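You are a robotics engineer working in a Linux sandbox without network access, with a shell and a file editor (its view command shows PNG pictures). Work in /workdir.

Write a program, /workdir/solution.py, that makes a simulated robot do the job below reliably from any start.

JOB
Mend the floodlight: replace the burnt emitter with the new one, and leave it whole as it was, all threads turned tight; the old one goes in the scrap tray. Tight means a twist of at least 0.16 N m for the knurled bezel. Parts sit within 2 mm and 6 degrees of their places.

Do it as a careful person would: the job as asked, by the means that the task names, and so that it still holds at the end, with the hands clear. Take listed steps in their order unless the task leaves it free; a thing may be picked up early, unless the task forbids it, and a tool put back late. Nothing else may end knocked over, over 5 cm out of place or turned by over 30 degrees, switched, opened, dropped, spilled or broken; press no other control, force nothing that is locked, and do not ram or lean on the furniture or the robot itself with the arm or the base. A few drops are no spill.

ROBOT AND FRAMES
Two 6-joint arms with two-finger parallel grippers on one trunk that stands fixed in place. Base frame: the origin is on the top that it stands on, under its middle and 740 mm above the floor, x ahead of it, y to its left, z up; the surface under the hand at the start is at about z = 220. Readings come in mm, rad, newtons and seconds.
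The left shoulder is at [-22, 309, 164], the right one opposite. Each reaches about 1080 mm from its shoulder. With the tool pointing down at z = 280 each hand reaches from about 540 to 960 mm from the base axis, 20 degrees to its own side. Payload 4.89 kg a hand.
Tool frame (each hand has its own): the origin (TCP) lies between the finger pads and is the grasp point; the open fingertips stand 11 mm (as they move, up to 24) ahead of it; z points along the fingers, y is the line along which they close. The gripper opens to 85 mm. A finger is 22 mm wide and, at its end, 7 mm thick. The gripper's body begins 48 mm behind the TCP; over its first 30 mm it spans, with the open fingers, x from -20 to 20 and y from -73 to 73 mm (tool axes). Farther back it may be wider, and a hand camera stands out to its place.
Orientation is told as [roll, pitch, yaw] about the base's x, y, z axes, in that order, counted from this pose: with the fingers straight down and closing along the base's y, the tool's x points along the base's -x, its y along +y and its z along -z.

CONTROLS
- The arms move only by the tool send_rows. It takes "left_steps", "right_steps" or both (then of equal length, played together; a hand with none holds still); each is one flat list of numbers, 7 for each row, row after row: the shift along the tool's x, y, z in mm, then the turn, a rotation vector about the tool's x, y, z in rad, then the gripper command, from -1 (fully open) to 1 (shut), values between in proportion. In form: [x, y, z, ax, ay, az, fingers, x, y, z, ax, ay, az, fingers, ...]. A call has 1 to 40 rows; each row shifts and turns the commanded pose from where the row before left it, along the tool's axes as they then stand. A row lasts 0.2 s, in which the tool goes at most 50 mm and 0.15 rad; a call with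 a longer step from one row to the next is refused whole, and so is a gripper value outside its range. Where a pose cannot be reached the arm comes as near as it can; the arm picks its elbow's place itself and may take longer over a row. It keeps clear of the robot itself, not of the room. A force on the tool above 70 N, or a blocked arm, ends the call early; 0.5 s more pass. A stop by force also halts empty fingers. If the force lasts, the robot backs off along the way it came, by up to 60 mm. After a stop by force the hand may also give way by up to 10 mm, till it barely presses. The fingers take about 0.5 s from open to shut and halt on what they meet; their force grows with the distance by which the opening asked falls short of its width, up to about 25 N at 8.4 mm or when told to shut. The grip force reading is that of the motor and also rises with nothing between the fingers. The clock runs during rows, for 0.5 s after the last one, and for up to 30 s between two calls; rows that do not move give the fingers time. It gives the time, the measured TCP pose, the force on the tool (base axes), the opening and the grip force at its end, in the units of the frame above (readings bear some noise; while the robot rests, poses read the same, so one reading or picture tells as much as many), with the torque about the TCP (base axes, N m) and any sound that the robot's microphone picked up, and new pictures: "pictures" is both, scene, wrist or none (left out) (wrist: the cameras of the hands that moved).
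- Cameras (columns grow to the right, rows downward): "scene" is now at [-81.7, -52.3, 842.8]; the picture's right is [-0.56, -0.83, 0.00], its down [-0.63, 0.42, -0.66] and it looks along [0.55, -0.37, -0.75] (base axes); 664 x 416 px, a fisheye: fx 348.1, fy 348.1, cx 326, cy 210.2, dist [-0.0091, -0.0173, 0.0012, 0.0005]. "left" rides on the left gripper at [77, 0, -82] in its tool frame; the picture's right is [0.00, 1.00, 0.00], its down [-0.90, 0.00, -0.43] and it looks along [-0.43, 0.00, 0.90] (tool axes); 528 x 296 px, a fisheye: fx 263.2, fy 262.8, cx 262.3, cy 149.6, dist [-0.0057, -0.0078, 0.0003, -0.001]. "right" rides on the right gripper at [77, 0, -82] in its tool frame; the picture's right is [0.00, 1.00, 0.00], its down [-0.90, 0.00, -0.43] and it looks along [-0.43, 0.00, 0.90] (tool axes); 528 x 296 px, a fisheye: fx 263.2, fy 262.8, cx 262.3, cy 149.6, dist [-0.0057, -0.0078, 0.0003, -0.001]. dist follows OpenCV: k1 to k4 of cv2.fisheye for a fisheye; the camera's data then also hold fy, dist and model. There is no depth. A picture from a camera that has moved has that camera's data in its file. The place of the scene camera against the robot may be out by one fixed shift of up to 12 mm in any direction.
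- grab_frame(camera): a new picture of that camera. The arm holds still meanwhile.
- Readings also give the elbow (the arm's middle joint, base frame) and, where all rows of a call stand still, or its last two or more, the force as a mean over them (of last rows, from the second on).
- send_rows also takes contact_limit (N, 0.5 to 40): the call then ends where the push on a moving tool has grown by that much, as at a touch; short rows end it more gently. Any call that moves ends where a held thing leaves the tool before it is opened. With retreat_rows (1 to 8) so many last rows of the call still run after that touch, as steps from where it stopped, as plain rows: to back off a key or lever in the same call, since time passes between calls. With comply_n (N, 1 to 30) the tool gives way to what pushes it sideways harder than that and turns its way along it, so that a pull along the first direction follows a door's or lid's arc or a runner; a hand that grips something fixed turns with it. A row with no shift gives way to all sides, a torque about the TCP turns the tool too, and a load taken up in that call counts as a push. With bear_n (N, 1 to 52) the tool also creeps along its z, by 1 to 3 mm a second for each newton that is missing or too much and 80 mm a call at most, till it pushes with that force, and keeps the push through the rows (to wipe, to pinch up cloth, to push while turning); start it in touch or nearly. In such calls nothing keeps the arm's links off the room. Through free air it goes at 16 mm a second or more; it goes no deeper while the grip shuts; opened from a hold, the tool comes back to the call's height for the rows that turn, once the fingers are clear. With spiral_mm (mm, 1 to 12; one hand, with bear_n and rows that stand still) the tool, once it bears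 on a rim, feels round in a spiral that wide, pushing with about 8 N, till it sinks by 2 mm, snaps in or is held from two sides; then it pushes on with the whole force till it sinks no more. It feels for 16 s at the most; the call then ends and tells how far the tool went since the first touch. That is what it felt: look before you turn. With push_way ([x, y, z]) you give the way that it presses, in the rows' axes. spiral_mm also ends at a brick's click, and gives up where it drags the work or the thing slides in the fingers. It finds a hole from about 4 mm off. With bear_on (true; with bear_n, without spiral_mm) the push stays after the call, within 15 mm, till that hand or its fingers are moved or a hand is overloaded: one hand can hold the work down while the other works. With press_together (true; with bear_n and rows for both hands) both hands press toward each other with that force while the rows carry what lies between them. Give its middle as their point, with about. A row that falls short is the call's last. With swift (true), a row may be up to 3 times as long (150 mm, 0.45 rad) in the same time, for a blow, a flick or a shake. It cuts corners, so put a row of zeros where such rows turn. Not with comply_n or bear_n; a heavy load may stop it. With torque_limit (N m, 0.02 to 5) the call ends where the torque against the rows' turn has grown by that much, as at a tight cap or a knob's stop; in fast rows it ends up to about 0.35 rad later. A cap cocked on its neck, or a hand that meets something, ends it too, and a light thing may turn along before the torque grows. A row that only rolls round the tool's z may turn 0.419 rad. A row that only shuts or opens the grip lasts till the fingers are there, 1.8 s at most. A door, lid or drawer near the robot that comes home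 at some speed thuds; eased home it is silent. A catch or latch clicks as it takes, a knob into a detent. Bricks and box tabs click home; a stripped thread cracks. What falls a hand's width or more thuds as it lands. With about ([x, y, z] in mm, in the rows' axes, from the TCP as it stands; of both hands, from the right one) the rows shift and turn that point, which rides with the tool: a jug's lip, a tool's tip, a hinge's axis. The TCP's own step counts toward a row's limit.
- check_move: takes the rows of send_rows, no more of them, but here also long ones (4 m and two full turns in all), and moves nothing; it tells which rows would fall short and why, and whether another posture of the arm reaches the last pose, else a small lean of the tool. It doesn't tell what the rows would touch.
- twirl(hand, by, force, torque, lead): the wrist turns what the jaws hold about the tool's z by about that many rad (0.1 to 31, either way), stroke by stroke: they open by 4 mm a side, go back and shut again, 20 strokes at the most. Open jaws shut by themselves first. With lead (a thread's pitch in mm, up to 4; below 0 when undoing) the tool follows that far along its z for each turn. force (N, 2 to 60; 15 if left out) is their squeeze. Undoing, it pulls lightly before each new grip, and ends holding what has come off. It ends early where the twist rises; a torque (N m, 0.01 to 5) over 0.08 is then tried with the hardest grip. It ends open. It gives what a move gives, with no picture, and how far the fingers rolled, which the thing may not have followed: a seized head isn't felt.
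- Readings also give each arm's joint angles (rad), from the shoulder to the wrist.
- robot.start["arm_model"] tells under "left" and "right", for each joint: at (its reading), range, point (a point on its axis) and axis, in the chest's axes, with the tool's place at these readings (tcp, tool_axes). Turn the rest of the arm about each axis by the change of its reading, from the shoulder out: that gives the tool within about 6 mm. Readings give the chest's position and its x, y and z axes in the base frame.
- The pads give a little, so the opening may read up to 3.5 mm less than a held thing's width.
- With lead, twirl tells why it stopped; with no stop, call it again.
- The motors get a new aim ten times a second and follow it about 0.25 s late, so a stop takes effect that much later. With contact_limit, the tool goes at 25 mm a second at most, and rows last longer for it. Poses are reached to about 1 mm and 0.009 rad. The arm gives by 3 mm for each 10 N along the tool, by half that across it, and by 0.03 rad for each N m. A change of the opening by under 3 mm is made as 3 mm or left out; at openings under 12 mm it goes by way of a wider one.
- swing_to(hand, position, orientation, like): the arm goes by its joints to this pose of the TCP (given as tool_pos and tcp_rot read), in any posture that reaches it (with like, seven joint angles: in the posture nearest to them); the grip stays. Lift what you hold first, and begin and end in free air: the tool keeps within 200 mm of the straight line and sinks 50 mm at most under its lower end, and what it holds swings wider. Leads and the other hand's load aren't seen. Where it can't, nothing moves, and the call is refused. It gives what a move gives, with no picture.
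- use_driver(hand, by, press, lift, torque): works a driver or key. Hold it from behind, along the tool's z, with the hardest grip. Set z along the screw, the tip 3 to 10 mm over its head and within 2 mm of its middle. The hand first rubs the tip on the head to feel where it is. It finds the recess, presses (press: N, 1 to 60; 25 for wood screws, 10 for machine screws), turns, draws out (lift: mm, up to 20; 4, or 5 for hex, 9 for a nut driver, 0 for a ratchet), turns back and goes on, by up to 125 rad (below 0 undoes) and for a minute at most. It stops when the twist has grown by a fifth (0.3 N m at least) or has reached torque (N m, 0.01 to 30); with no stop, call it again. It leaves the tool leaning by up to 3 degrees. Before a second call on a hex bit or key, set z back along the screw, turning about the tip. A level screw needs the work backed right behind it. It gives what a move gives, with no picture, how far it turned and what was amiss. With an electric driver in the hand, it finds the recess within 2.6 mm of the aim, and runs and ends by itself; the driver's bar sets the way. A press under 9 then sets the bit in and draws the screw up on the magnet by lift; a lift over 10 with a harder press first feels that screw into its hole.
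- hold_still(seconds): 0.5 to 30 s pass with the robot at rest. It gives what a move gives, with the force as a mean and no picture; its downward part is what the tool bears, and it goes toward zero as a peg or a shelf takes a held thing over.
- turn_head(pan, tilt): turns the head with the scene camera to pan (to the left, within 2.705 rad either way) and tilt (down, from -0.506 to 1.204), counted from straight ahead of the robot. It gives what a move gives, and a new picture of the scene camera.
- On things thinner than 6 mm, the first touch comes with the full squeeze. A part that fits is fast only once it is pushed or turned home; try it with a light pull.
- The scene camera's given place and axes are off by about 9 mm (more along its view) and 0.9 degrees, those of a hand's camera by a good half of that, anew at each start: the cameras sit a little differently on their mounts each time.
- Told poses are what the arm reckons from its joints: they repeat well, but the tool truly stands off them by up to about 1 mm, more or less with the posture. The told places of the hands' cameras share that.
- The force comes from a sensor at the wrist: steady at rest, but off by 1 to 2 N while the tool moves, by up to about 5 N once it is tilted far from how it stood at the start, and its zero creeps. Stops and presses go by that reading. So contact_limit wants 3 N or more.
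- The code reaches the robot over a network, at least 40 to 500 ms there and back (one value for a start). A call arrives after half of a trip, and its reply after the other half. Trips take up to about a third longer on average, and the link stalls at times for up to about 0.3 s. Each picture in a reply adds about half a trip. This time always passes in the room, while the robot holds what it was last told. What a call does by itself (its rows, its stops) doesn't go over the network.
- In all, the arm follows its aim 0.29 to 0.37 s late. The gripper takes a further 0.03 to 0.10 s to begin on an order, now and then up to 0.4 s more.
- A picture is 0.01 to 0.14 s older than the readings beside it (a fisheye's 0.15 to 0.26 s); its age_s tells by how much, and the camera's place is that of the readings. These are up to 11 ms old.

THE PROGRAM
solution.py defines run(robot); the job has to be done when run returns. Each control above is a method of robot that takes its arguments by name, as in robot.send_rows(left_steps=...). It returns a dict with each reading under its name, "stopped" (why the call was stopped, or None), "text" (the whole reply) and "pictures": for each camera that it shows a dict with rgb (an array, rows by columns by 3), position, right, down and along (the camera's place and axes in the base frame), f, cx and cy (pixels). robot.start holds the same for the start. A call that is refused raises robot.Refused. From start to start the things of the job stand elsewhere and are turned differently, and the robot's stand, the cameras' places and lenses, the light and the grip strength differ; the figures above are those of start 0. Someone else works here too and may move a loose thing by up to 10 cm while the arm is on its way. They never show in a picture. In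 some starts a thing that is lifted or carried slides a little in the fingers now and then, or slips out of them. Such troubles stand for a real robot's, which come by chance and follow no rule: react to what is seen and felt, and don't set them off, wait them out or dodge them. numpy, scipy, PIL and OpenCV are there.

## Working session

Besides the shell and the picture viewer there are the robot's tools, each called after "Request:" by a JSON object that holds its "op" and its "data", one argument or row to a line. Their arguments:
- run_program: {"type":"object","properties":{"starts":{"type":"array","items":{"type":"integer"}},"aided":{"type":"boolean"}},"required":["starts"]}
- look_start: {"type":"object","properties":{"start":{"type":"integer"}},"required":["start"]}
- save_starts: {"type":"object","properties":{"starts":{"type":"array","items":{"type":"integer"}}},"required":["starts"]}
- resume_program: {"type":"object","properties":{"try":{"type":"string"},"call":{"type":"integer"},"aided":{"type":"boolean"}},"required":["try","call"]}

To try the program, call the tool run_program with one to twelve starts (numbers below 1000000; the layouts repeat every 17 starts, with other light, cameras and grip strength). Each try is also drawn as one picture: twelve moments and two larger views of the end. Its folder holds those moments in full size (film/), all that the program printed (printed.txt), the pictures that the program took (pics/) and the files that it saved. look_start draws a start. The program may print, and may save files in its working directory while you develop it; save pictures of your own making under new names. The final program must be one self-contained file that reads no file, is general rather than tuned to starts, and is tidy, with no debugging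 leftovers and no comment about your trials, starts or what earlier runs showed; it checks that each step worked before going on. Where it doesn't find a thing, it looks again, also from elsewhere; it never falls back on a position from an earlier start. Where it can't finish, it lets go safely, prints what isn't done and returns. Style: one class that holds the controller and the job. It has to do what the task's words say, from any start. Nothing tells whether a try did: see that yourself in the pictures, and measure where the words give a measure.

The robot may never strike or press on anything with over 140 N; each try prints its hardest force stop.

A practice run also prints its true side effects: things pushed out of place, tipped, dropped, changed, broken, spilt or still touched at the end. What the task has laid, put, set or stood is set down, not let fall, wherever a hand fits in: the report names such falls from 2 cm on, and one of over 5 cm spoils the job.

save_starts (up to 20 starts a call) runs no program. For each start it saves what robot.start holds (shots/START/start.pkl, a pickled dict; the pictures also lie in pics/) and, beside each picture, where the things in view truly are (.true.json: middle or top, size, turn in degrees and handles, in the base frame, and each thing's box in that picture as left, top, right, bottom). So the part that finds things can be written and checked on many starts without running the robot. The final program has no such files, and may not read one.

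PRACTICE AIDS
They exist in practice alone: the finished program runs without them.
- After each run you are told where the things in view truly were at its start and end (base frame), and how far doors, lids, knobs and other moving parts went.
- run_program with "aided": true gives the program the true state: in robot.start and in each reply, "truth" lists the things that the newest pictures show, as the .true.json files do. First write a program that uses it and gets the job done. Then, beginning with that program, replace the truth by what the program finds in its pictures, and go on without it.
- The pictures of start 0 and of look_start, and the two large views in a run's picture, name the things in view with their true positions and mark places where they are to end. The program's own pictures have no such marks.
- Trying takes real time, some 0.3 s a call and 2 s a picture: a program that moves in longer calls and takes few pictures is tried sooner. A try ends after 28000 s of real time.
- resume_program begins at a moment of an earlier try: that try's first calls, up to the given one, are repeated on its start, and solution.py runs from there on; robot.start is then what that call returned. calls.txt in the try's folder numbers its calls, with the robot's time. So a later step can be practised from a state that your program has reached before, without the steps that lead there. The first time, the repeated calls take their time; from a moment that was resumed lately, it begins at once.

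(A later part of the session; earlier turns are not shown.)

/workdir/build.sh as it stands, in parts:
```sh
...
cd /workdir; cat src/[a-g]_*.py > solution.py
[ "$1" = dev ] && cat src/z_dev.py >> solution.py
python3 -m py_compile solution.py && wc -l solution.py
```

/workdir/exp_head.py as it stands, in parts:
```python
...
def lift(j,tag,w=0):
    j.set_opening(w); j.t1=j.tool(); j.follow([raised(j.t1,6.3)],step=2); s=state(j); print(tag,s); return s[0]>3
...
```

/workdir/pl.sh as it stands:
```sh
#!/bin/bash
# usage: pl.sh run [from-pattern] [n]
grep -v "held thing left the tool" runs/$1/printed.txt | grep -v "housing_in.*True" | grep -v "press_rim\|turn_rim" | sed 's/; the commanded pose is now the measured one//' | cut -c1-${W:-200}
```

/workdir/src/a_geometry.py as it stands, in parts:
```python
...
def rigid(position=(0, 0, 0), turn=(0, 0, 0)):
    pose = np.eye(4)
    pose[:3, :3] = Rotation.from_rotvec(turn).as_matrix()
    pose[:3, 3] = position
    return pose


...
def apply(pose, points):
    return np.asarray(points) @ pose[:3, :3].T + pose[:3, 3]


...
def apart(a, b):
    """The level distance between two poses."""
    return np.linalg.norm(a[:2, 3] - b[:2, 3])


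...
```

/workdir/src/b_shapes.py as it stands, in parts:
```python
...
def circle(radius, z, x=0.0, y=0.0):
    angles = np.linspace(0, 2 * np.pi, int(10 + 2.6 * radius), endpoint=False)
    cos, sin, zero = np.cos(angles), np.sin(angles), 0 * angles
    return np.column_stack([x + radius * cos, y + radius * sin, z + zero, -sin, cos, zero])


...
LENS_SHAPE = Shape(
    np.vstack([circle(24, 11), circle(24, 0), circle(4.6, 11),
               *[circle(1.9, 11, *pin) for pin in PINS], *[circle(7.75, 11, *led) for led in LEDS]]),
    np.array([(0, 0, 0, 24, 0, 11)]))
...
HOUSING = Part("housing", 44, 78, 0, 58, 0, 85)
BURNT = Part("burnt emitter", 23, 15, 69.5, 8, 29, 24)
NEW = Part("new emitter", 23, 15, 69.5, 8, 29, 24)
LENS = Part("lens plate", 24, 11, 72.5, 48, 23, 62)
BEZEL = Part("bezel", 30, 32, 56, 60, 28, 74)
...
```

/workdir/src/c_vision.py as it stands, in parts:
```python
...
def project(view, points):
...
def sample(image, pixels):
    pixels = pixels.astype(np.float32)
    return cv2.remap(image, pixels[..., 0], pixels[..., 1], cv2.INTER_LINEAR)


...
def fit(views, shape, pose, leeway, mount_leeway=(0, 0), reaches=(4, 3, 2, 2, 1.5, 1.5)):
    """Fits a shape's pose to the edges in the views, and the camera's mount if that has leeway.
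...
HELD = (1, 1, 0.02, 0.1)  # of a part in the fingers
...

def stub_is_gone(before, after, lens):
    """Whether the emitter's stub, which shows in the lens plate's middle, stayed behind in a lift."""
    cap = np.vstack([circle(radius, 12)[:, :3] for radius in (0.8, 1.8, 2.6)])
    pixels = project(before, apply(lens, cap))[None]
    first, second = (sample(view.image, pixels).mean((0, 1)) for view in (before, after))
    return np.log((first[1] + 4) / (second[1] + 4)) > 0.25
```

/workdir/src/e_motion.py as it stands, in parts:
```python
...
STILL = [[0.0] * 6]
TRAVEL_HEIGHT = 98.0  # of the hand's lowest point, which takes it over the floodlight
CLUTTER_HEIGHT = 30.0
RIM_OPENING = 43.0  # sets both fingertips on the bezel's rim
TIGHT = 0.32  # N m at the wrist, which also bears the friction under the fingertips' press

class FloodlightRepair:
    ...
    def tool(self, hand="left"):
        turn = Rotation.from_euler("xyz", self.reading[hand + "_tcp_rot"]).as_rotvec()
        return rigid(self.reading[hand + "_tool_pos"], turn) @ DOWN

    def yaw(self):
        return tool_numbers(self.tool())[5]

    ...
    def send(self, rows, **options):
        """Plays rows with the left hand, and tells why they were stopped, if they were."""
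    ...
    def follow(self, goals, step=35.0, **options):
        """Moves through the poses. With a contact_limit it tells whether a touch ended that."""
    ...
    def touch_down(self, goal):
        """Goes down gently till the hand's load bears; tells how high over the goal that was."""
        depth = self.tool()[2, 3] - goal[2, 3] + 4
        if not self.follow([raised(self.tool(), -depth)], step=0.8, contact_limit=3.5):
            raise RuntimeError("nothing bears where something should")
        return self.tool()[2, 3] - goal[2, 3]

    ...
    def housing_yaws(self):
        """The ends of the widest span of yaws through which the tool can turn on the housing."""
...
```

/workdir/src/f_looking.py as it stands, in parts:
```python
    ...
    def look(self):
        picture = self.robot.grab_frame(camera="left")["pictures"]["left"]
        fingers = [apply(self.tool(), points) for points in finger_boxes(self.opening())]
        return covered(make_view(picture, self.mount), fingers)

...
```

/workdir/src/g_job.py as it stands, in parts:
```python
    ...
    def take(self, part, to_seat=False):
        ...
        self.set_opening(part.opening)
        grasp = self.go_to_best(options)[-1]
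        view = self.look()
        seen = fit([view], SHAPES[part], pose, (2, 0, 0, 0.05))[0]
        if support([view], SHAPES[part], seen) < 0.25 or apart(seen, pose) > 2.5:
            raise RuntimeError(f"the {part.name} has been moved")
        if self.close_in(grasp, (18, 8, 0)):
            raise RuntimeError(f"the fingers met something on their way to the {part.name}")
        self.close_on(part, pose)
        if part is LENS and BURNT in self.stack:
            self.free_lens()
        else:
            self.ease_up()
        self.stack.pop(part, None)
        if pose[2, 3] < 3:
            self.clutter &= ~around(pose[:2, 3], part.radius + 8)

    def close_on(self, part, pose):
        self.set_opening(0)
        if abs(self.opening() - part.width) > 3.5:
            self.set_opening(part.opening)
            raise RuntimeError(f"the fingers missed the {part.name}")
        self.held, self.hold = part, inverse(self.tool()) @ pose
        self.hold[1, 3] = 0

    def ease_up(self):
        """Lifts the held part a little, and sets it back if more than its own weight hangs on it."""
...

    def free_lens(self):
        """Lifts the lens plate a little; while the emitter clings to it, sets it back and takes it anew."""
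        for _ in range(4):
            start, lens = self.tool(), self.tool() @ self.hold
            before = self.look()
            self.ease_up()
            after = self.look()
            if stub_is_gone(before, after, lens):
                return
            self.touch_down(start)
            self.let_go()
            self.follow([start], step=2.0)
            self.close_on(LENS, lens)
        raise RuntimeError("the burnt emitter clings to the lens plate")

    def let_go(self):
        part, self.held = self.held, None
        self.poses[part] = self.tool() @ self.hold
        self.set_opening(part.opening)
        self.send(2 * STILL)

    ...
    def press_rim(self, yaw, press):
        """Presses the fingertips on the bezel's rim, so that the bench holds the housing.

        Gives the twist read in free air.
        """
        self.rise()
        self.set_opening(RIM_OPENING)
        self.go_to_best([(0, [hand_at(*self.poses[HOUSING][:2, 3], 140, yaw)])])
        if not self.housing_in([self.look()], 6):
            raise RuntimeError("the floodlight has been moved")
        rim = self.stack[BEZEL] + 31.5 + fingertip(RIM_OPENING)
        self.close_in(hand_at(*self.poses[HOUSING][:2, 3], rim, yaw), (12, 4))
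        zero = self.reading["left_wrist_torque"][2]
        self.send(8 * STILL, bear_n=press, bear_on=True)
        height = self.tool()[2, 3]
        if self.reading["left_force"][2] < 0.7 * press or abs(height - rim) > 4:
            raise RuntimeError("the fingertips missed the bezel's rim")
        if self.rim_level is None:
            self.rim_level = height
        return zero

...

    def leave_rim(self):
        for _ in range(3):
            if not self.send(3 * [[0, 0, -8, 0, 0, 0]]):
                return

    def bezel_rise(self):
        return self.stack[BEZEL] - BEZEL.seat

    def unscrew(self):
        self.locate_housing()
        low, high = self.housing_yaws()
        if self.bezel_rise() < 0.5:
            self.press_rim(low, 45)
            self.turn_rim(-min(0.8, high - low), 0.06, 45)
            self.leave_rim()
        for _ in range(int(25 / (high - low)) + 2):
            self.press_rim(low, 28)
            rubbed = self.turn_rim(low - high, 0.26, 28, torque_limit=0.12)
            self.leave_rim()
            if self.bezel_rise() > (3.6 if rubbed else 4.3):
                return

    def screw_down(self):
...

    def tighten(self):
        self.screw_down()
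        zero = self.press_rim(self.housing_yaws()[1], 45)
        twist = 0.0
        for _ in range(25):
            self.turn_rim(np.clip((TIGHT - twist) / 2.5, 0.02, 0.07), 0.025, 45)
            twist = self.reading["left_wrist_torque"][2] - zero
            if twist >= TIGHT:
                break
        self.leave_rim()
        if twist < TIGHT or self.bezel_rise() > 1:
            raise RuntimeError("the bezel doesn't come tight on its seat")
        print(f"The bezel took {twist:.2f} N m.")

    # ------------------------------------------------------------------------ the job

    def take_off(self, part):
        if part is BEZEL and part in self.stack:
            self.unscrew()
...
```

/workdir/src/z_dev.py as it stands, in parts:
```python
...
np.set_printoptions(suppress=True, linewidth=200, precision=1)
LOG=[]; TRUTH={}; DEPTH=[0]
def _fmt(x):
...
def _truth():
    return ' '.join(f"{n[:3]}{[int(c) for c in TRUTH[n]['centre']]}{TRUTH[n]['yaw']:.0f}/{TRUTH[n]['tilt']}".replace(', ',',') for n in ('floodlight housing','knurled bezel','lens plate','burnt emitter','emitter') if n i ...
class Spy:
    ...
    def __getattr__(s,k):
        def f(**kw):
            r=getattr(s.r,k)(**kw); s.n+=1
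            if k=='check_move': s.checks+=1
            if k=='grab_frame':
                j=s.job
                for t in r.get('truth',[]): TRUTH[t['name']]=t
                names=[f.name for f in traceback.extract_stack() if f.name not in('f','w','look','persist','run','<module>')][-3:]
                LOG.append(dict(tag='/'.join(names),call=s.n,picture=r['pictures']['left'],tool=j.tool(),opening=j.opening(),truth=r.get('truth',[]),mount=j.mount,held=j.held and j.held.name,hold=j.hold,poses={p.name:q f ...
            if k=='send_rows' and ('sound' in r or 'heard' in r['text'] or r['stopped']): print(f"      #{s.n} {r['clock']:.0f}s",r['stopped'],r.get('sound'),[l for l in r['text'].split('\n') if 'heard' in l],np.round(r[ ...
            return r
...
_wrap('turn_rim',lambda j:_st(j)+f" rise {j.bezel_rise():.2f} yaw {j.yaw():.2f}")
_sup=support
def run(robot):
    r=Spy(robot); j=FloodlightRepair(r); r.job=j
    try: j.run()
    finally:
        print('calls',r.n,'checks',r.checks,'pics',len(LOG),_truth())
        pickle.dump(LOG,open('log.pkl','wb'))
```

```bash
cd /workdir && for s in 10 6; do grep "turn_rim\|press_rim\|isn't free\|locate(bezel" runs/030_start$s/printed.txt | grep -v "press_rim(.*28)" | cut -c1-150; echo; done
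```

```text
#57 p12 74s press_rim(-3.70, 45) -> 0.02 z109.1 F[-5.1, 5.8, 46.0] T0.04 w44.8
#58 p12 78s turn_rim(-0.80, 0.06, 45) -> False z109.5 F[-1.1, 4.0, 45.1] T-0.07 w44.3 rise 0.40 yaw -2.90
#67 p13 97s turn_rim(-4.90, 0.26, 28) -> False z110.9 F[1.9, 8.9, 29.3] T-0.05 w43.5 rise 1.80 yaw 1.20
#75 p14 121s turn_rim(-4.90, 0.26, 28) -> False z112.2 F[3.6, 11.0, 29.2] T-0.03 w43.5 rise 3.10 yaw 1.20
#83 p15 146s turn_rim(-4.90, 0.26, 28) -> False z112.8 F[0.3, 6.3, 31.4] T-0.05 w42.1 rise 3.70 yaw 1.20
#92 p16 166s turn_rim(-4.90, 0.26, 28) -> False z113.8 F[0.8, 0.3, 2.8] T0.02 w42.1 rise 4.70 yaw -3.12
#100 p18 176s locate(bezel) -> <[ 222.1 -223.9   59.7] y32.5 t0.5> flo[224,-224,39]-148/0 knu[224,-224,75]49/0 len[224,-224,78]-148/0 bur[224,-224,77]
#112 ease_up() !! the bezel isn't free yet | 
#112 take(bezel) !! the bezel isn't free yet | 
Trouble: the bezel isn't free yet.
#128 p22 226s turn_rim(-4.90, 0.26, 28) -> True z114.4 F[0.6, 1.3, 1.2] T-0.01 w41.3 rise 5.30 yaw -0.76
#136 p24 235s locate(bezel) -> <[ 219.9 -224.6   60.2] y32.3 t0.5> flo[222,-224,39]-148/0 knu[222,-225,76]-140/0 len[223,-225,78]-148/0 bur[223,-225,7

#64 p12 80s press_rim(-3.35, 45) -> 0.01 z108.9 F[-3.9, 5.3, 45.4] T0.04 w46.4
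#65 p12 84s turn_rim(-0.80, 0.06, 45) -> False z109.1 F[-3.0, 6.1, 44.2] T-0.06 w46.4 rise 0.20 yaw -2.55
#74 p13 100s turn_rim(-1.75, 0.26, 28) -> False z109.8 F[-5.3, 2.8, 28.0] T-0.05 w45.6 rise 0.90 yaw -1.60
#83 p14 119s turn_rim(-1.75, 0.26, 28) -> False z110.1 F[-5.1, 7.4, 27.9] T-0.06 w45.2 rise 1.20 yaw -1.60
#92 p15 136s turn_rim(-1.75, 0.26, 28) -> False z110.9 F[-3.9, 6.2, 28.5] T-0.05 w45.2 rise 2.00 yaw -1.61
#101 p16 154s turn_rim(-1.75, 0.26, 28) -> False z111.1 F[-4.4, 4.6, 26.3] T-0.05 w45.2 rise 2.20 yaw -1.60
#110 p17 172s turn_rim(-1.75, 0.26, 28) -> False z111.4 F[-3.0, 8.6, 29.0] T-0.06 w45.2 rise 2.50 yaw -1.61
#119 p18 189s turn_rim(-1.75, 0.26, 28) -> False z111.8 F[-6.1, 7.6, 28.9] T-0.05 w45.6 rise 2.90 yaw -1.61
#128 p19 206s turn_rim(-1.75, 0.26, 28) -> False z112.4 F[-3.8, 4.7, 28.7] T-0.05 w45.2 rise 3.50 yaw -1.60
#137 p20 224s turn_rim(-1.75, 0.26, 28) -> False z112.6 F[-3.9, 4.1, 28.3] T-0.05 w45.2 rise 3.70 yaw -1.61
#146 p21 240s turn_rim(-1.75, 0.26, 28) -> False z113.0 F[-5.4, 7.0, 28.4] T-0.05 w45.6 rise 4.10 yaw -1.60
#155 p22 258s turn_rim(-1.75, 0.26, 28) -> False z113.8 F[-4.8, 5.4, 28.2] T-0.05 w45.2 rise 4.90 yaw -1.60
#164 p24 269s locate(bezel) -> <[ 171.8 -325.8   60.8] y100.3 t0.8> flo[170,-327,39]-80/0 knu[170,-327,76]-114/0 len[170,-327,78]-80/0 bur[170,-327,77
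#176 ease_up() !! the bezel isn't free yet | 
#176 take(bezel) !! the bezel isn't free yet | 
Trouble: the bezel isn't free yet.
#192 p28 315s turn_rim(-1.75, 0.26, 28) -> True z114.4 F[-0.4, 0.9, 2.0] T0.01 w42.9 rise 5.50 yaw -2.68
#200 p30 324s locate(bezel) -> <[ 171.6 -325.3   60.8] y99.6 t1.2> flo[170,-327,39]-80/0 knu[170,-327,76]-77/0 len[170,-327,78]-80/0 bur[170,-327,77]-
#374 p66 614s locate(bezel) -> <[ 186.5 -211.4    0.7] y120.0 t0.7> flo[170,-326,39]-80/0 knu[185,-212,16]-123/0 len[170,-326,78]-79/0 bur[289,-308,12
#406 p71 668s locate(bezel) -> <[ 171.4 -325.    61. ] y100.6 t0.6> flo[170,-326,39]-80/0 knu[170,-326,76]179/0 len[170,-326,78]-79/0 bur[289,-308,12]
#420 p74 692s turn_rim(1.75, 0.15, 28) -> False z112.9 F[-2.6, 0.7, 27.6] T0.04 w45.2 rise 4.00 yaw -3.35
#429 p75 711s turn_rim(1.75, 0.15, 28) -> False z113.2 F[-2.8, 2.4, 28.5] T0.06 w44.5 rise 4.30 yaw -3.35
#438 p76 729s turn_rim(1.75, 0.15, 28) -> False z112.6 F[-2.6, 2.4, 26.8] T0.05 w44.1 rise 3.70 yaw -3.35
#447 p77 747s turn_rim(1.75, 0.15, 28) -> False z112.2 F[-3.6, 3.1, 26.9] T0.01 w44.5 rise 3.30 yaw -3.35
#456 p78 765s turn_rim(1.75, 0.15, 28) -> False z111.8 F[-3.4, 3.9, 26.7] T0.02 w44.5 rise 2.90 yaw -3.35
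#465 p79 783s turn_rim(1.75, 0.15, 28) -> False z111.4 F[-1.3, 1.4, 28.1] T0.06 w44.5 rise 2.50 yaw -3.35
#474 p80 802s turn_rim(1.75, 0.15, 28) -> False z111.0 F[-3.0, 3.1, 28.7] T0.04 w44.5 rise 2.10 yaw -3.35
#483 p81 820s turn_rim(1.75, 0.15, 28) -> False z110.6 F[-2.6, 2.4, 27.1] T0.04 w44.5 rise 1.70 yaw -3.35
#492 p82 838s turn_rim(1.75, 0.15, 28) -> False z110.2 F[-2.2, 2.9, 29.5] T0.06 w44.5 rise 1.30 yaw -3.35
#501 p83 857s turn_rim(1.75, 0.15, 28) -> False z109.7 F[-3.0, 4.1, 28.8] T0.05 w44.5 rise 0.80 yaw -3.35
#510 p84 874s turn_rim(1.75, 0.15, 28) -> True z110.2 F[0.8, 0.2, 1.6] T-0.03 w42.6 rise 1.30 yaw -2.72
#518 p85 887s turn_rim(1.75, 0.15, 28) -> True z109.8 F[-1.5, -1.2, 2.5] T0.0 w42.6 rise 0.90 yaw -1.61
#525 p86 898s press_rim(-1.60, 45) -> 0.03 z109.2 F[-2.5, 9.7, 45.9] T0.01 w46.0
#526 p86 900s turn_rim(0.07, 0.03, 45) -> False z109.2 F[-2.4, 9.3, 45.8] T0.28 w46.0 rise 0.30 yaw -1.66
#527 p86 901s turn_rim(0.03, 0.03, 45) -> False z109.2 F[-3.1, 5.9, 45.6] T0.62 w46.0 rise 0.30 yaw -1.68
```

```bash
cd /workdir && cat > ed.py <<'E'
E_='src/e_motion.py'; F='src/f_looking.py'; G='src/g_job.py'; D='src/d_bench.py'; C='src/c_vision.py'; B='src/b_shapes.py'; A='src/a_geometry.py'; Z='src/z_dev.py'
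def sub(f,a,b,c=1):
    s=open(f).read(); assert a in s,(f,a); open(f,'w').write(s.replace(a,b,c))
def between_(f,a,b,new):
    s=open(f).read(); i=s.index(a); k=s.index(b,i+1) if b else len(s); open(f,'w').write(s[:i]+new+s[k:])
E
python3 - <<'E'
from ed import *
between_(C,'def stub_is_gone','\n\n\n' if 0 else None,'''def stub_is_gone(before, after, lens):
    """Whether the emitter's green stub, which shows in the lens plate's middle, stayed behind in a lift."""
    cap = np.vstack([circle(radius, 11.5)[:, :3] for radius in (0.8, 1.8, 2.6)])
    pixels = project(before, apply(fit([before], LENS_SHAPE, lens, HELD)[0], cap))[None]
    first, second = (sample(view.image, pixels).mean((0, 1)) for view in (before, after))
    green, left = np.array([first, second]) @ (-0.5, 1, -0.5)
    return left < min(0.6 * green, green - 2.5) or second[1] + 4 < 0.7 * (first[1] + 4)


''')
sub(G,'''        self.close_on(part, pose)
        if part is LENS and BURNT in self.stack:
            self.free_lens()
        else:
            self.ease_up()
''','''        if part is LENS and self.stack.keys() & {BURNT, NEW} and apart(pose, self.poses[HOUSING]) < 5:
            self.free_lens(grasp, pose)
        else:
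            self.close_on(part, pose)
            self.ease_up()
''')
between_(G,'    def free_lens','    def let_go','''    def free_lens(self, grasp, pose):
        """Lifts the lens plate a little. While the emitter comes along, sets it back and works it loose."""
        for attempt in range(16):
            self.close_on(LENS, pose)
            start, before = self.tool(), self.look()
            self.ease_up()
            if stub_is_gone(before, self.look(), start @ self.hold):
                return
            self.touch_down(start)
            self.send(WORK_LOOSE)
            self.let_go()
            self.follow([grasp @ rigid((0, 1.5 * (-1) ** attempt, 0))], step=2.0)
        raise RuntimeError("the emitter clings to the lens plate")

''')
sub(E_,'TRAVEL_HEIGHT =','''WORK_LOOSE = [[0, 0, push, 0, 0, turn] for push, turn in
              [(2, 0), (2, 0), (0, 0), (0, 0.06), (0, -0.06), (0, -0.06), (0, 0.06), (-4, 0), (0, 0)]]
TRAVEL_HEIGHT =''')
sub(E_,'''TIGHT = 0.32''','''THREAD_LEAD = 1.5 / (2 * np.pi)
TIGHT = 0.3''')
between_(G,'        height = self.tool()[2, 3]\n','    def leave_rim','''        height = self.tool()[2, 3] + 0.02 * press  # the fingers give a little
        if self.reading["left_force"][2] < 0.7 * press or abs(height - rim) > 4:
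            raise RuntimeError("the fingertips missed the bezel's rim")
        if self.rim_level is None:
            self.rim_level = height
        self.stack[BEZEL] = BEZEL.seat + height - self.rim_level
        return zero

    def turn_rim(self, angle, pace, press, **limit):
        """Turns the pressed bezel, above 0 to do it up; tells whether the twist ended that."""
        count, start = int(abs(angle) / pace) + 1, self.yaw()
        stopped = self.send(count * [[0, 0, 0, 0, 0, angle / count]], bear_n=press, bear_on=True, **limit)
        self.stack[BEZEL] += THREAD_LEAD * (self.yaw() - start)
        return "torque" in (stopped or "")

''')
sub(G,'''            if self.bezel_rise() > (3.6 if rubbed else 4.3):''','''            if self.bezel_rise() > (3.2 if rubbed else 5.5):''')
between_(G,'    def tighten','    # ------------------------------------------------------------------------ the job','''    def tighten(self):
        """Does the bezel up till the wrist reads the twist. A light press lets the housing slip beyond that."""
        self.screw_down()
        for press in (28, 40):
            zero = self.press_rim(self.housing_yaws()[1], press)
            twist = 0.0
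            for _ in range(8):
                self.turn_rim(np.clip((TIGHT - twist) / 6, 0.02, 0.05), 0.025, press)
                twist = self.reading["left_wrist_torque"][2] - zero
                if twist >= TIGHT:
                    break
            self.leave_rim()
            if twist >= TIGHT and self.bezel_rise() < 1.2:
                print(f"The bezel took {twist:.2f} N m.")
                return
        raise RuntimeError("the bezel doesn't come tight on its seat")

''')
sub(Z,"""('sound' in r or 'heard' in r['text'] or r['stopped'])""","""('heard' in r['text'] or (r['stopped'] and 'as was asked' not in r['stopped'] and 'torque' not in r['stopped'] and not ('left the tool' in r['stopped'] and not s.job.held)))""")
sub(Z,"""        pickle.dump(LOG""","""        print(' / '.join(NOTES)); pickle.dump(LOG""")
sub(Z,"LOG=[];","LOG=[]; NOTES=[]; _print=print; OUT=open('full.txt','w')\ndef print(*a):\n    s=' '.join(map(str,a)); OUT.write(s+'\\n'); OUT.flush()\n    if s.startswith(('Trouble','The ','Not done','calls','      #')): _print(s[:200])\n")
sub(Z," TRUTH={}; DEPTH=[0]","TRUTH={}")
sub(Z,"print(' / '.join(NOTES)); ","")
sub(Z,"_sup=support\n","""_sg=stub_is_gone
def stub_is_gone(*a):
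    r=_sg(*a); print('stub_is_gone',r,_truth()); return r
""")
E
sed -i 's#runs/$1/printed.txt#runs/$1/full.txt#' pl.sh; ./build.sh dev; tail -c 300 src/c_vision.py; head -c 200 src/d_bench.py
```

```text
1279 solution.py
ply(fit([before], LENS_SHAPE, lens, HELD)[0], cap))[None]
    first, second = (sample(view.image, pixels).mean((0, 1)) for view in (before, after))
    green, left = np.array([first, second]) @ (-0.5, 1, -0.5)
    return left < min(0.6 * green, green - 2.5) or second[1] + 4 < 0.7 * (first[1] + 4)


# ---------------------------------------------------------------------------- the bench

CELL = 1.5
BENCH = np.stack(np.meshgrid(np.arange(-30, 375, CELL), np.arange(-570, 400, CELL), indexing="ij"),
```

Request:
{"op": "run_program", "data": {
  "starts": [3,4,8,9],
  "aided": true
}}

```text
start 3: the program ran to its end; ended at 835 s after 475 calls; force stops 0; side effects: none; picture: runs/042_start3/film.png
truly, at the start (base frame, mm): floodlight housing middle [177.0, -162.0, 39.0], turned -89.0 degrees; emitter middle [185.0, -282.0, 8.0], turned -73.0 degrees; lens plate middle [177.0, -162.0, 78.0], turned -89.0 degrees; knurled bezel middle [177.0, -162.0, 72.0], turned -89.0 degrees; burnt emitter middle [177.0, -162.0, 77.0], turned -89.0 degrees; flood scrap top [246.0, -416.0, 4.0], turned -87.0 degrees; leaflet middle [461.0, -281.0, 133.0], turned -91.0 degrees; ribbed block middle [248.0, -30.0, 8.0], turned -90.0 degrees; scrap tray middle [246.0, -416.0, 14.0], turned -87.0 degrees; leaflet middle [487.0, 290.0, 133.0], turned -90.0 degrees; ribbed block middle [138.0, -30.0, 8.0], turned -90.0 degrees
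truly, at the end (base frame, mm): floodlight housing middle [179.0, -163.0, 39.0], turned -88.0 degrees; emitter middle [179.0, -163.0, 76.0], turned -88.0 degrees; lens plate middle [179.0, -162.0, 77.0], turned -88.0 degrees; knurled bezel middle [179.0, -163.0, 71.0], turned 176.0 degrees; burnt emitter middle [249.0, -415.0, 12.0], turned -87.0 degrees; flood scrap top [246.0, -416.0, 4.0], turned -87.0 degrees; ribbed block middle [138.0, -30.0, 8.0], turned -90.0 degrees; ribbed block middle [248.0, -30.0, 8.0], turned -90.0 degrees; white keypad middle [28.0, -105.0, 8.0], turned -89.0 degrees; leaflet middle [461.0, -281.0, 133.0], turned -91.0 degrees; scrap tray middle [246.0, -416.0, 14.0], turned -87.0 degrees
truly, parts that move: brown mailer right inner wall turns from 90 (shut) to 0 (open) degrees: 0 at the start, 0 to 0 on the way, 0 at the end; brown mailer right outer wall turns from 90 (shut) to 0 (open) degrees: -0 at the start, -0 to -0 on the way, -0 at the end; brown mailer right back ear turns from 90 (shut) to 0 (open) degrees: 0 at the start, 0 to 0 on the way, 0 at the end; brown mailer right lid wing turns from 90 (shut) to 0 (open) degrees: 0 at the start, 0 to 0 on the way, 0 at the end
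Trouble: the lens plate has been moved.
The bezel took 0.35 N m.
The floodlight is mended.
calls 475 checks 156 pics 78 flo[179,-162,39]-88/0 knu[179,-162,71]179/0 len[179,-162,77]-87/0 bur[249,-415,12]-87/0 emi[179,-163,76]-88/0

start 4: the program ran to its end; ended at 658 s after 383 calls; force stops 0; side effects: none; picture: runs/042_start4/film.png
truly, at the start (base frame, mm): floodlight housing middle [147.0, -195.0, 39.0], turned -135.0 degrees; emitter middle [202.0, -16.0, 12.0], turned 119.0 degrees; lens plate middle [147.0, -195.0, 78.0], turned -135.0 degrees; knurled bezel middle [147.0, -195.0, 72.0], turned -135.0 degrees; burnt emitter middle [147.0, -195.0, 77.0], turned -135.0 degrees; flood scrap top [284.0, -414.0, 4.0], turned -90.0 degrees; leaflet middle [469.0, -186.0, 133.0], turned -89.0 degrees; scrap tray middle [284.0, -414.0, 14.0], turned -90.0 degrees; ribbed block middle [245.0, 25.0, 8.0], turned -75.0 degrees; ribbed block middle [138.0, -30.0, 8.0], turned -90.0 degrees; leaflet middle [487.0, 290.0, 133.0], turned -90.0 degrees
truly, at the end (base frame, mm): floodlight housing middle [141.0, -206.0, 39.0], turned -137.0 degrees; emitter middle [141.0, -206.0, 76.0], turned -137.0 degrees; lens plate middle [141.0, -206.0, 77.0], turned -137.0 degrees; knurled bezel middle [141.0, -206.0, 71.0], turned 136.0 degrees; burnt emitter middle [286.0, -412.0, 12.0], turned -136.0 degrees; flood scrap top [284.0, -414.0, 4.0], turned -90.0 degrees; white keypad middle [28.0, -105.0, 8.0], turned -89.0 degrees; ribbed block middle [138.0, -30.0, 8.0], turned -90.0 degrees; scrap tray middle [284.0, -414.0, 14.0], turned -90.0 degrees; ribbed block middle [245.0, 25.0, 8.0], turned -75.0 degrees; leaflet middle [469.0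, -186.0, 133.0], turned -89.0 degrees
truly, parts that move: brown mailer right inner wall turns from 90 (shut) to 0 (open) degrees: 0 at the start, 0 to 0 on the way, 0 at the end
The bezel took 0.36 N m.
The floodlight is mended.
calls 383 checks 92 pics 67 flo[141,-205,39]-137/0 knu[141,-205,71]138/0 len[141,-206,77]-137/0 bur[286,-412,12]-136/0 emi[141,-205,76]-136/0

start 8: the program ran to its end; ended at 833 s after 468 calls; force stops 0; side effects: none; picture: runs/042_start8/film.png
truly, at the start (base frame, mm): floodlight housing middle [160.0, -125.0, 39.0], turned -43.0 degrees; emitter middle [83.0, -286.0, 8.0], turned -108.0 degrees; lens plate middle [160.0, -125.0, 78.0], turned -43.0 degrees; knurled bezel middle [160.0, -125.0, 72.0], turned -43.0 degrees; burnt emitter middle [160.0, -125.0, 77.0], turned -43.0 degrees; flood scrap top [236.0, -298.0, 4.0], turned -114.0 degrees; leaflet middle [460.0, -276.0, 133.0], turned -90.0 degrees; ribbed block middle [248.0, -30.0, 8.0], turned -90.0 degrees; leaflet middle [487.0, 290.0, 133.0], turned -90.0 degrees; ribbed block middle [138.0, -30.0, 8.0], turned -90.0 degrees
truly, at the end (base frame, mm): floodlight housing middle [162.0, -133.0, 39.0], turned -40.0 degrees; emitter middle [162.0, -133.0, 76.0], turned -39.0 degrees; lens plate middle [162.0, -132.0, 77.0], turned -40.0 degrees; knurled bezel middle [162.0, -133.0, 71.0], turned -148.0 degrees; burnt emitter middle [238.0, -299.0, 12.0], turned -40.0 degrees; flood scrap top [236.0, -298.0, 4.0], turned -114.0 degrees; ribbed block middle [138.0, -30.0, 8.0], turned -90.0 degrees; white keypad middle [28.0, -105.0, 8.0], turned -89.0 degrees; ribbed block middle [248.0, -30.0, 8.0], turned -90.0 degrees; scrap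 tray middle [236.0, -298.0, 14.0], turned -114.0 degrees; leaflet middle [460.0, -276.0, 133.0], turned -90.0 degrees
truly, parts that move: brown mailer right inner wall turns from 90 (shut) to 0 (open) degrees: 0 at the start, 0 to 0 on the way, 0 at the end
The bezel took 0.30 N m.
The floodlight is mended.
calls 468 checks 77 pics 88 flo[162,-133,39]-40/0 knu[162,-133,71]-147/0 len[162,-132,77]-40/0 bur[238,-299,12]-40/0 emi[162,-133,76]-39/0

start 9: the program ran to its end; ended at 783 s after 420 calls; force stops 0; side effects: none; picture: runs/042_start9/film.png
truly, at the start (base frame, mm): floodlight housing middle [183.0, -237.0, 39.0], turned -126.0 degrees; emitter middle [179.0, 52.0, 8.0], turned 89.0 degrees; lens plate middle [183.0, -237.0, 78.0], turned -126.0 degrees; knurled bezel middle [183.0, -237.0, 72.0], turned -126.0 degrees; burnt emitter middle [183.0, -237.0, 77.0], turned -126.0 degrees; flood scrap top [251.0, -425.0, 4.0], turned -101.0 degrees; top tool cabinet drawer middle [251.0, -900.0, 132.0], slid to 0.0 (shut 0.0, open 375.0); leaflet middle [482.0, -228.0, 133.0], turned -90.0 degrees; second tool cabinet drawer middle [251.0, -900.0, 39.0], slid to 0.0 (shut 0.0, open 375.0); ribbed block middle [248.0, -30.0, 8.0], turned -90.0 degrees; third tool cabinet drawer middle [251.0, -900.0, -55.0], slid to 0.0 (shut 0.0, open 375.0); leaflet middle [487.0, 290.0, 133.0], turned -90.0 degrees; ribbed block middle [145.0, 1.0, 8.0], turned -96.0 degrees
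truly, at the end (base frame, mm): floodlight housing middle [185.0, -239.0, 39.0], turned -129.0 degrees; emitter middle [185.0, -238.0, 76.0], turned -129.0 degrees; lens plate middle [186.0, -238.0, 77.0], turned -130.0 degrees; knurled bezel middle [185.0, -239.0, 71.0], turned 139.0 degrees; burnt emitter middle [252.0, -427.0, 12.0], turned -129.0 degrees; flood scrap top [251.0, -425.0, 4.0], turned -101.0 degrees; scrap tray middle [251.0, -425.0, 14.0], turned -101.0 degrees; white keypad middle [28.0, -105.0, 8.0], turned -89.0 degrees; ribbed block middle [248.0, -30.0, 8.0], turned -90.0 degrees; leaflet middle [482.0, -228.0, 133.0], turned -90.0 degrees; ribbed block middle [145.0, 1.0, 8.0], turned -96.0 degrees
truly, parts that move: top tool cabinet drawer slides from 0 (shut) to 375 (open) mm: 0 at the start, 0 to 0 on the way, 0 at the end; second tool cabinet drawer slides from 0 (shut) to 375 (open) mm: 0 at the start, 0 to 0 on the way, 0 at the end; third tool cabinet drawer slides from 0 (shut) to 375 (open) mm: 0 at the start, 0 to 0 on the way, 0 at the end; brown mailer right inner wall turns from 90 (shut) to 0 (open) degrees: 0 at the start, 0 to 0 on the way, 0 at the end; brown mailer right wall top turns from 90 (shut) to 0 (open) degrees: 0 at the start, 0 to 0 on the way, 0 at the end; brown mailer right back ear turns from 90 (shut) to 0 (open) degrees: 0 at the start, 0 to 0 on the way, 0 at the end
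The bezel took 0.35 N m.
The floodlight is mended.
calls 420 checks 77 pics 79 flo[185,-238,39]-129/0 knu[185,-238,71]140/0 len[186,-238,77]-130/0 bur[252,-427,12]-129/0 emi[185,-237,76]-129/0
```

```bash
cd /workdir && ls runs | tail -20 && wc -l src/*.py && cat pl.sh build.sh
```

```text
029_start11
030_start10
030_start14
030_start3
030_start6
031_start14
032_start14
033_start14
034_start14
035_start14
036_start14
037_start14
038_start14
039_start14
040_start14
041_start14
042_start3
042_start4
042_start8
042_start9
  100 src/a_geometry.py
  116 src/b_shapes.py
  245 src/c_vision.py
   92 src/d_bench.py
  204 src/e_motion.py
  156 src/f_looking.py
  306 src/g_job.py
   60 src/z_dev.py
 1279 total
#!/bin/bash
# usage: pl.sh run [from-pattern] [n]
grep -v "held thing left the tool" runs/$1/full.txt | grep -v "housing_in.*True" | grep -v "press_rim\|turn_rim" | sed 's/; the commanded pose is now the measured one//' | cut -c1-${W:-200}
#!/bin/bash
cd /workdir; cat src/[a-g]_*.py > solution.py
[ "$1" = dev ] && cat src/z_dev.py >> solution.py
python3 -m py_compile solution.py && wc -l solution.py
```

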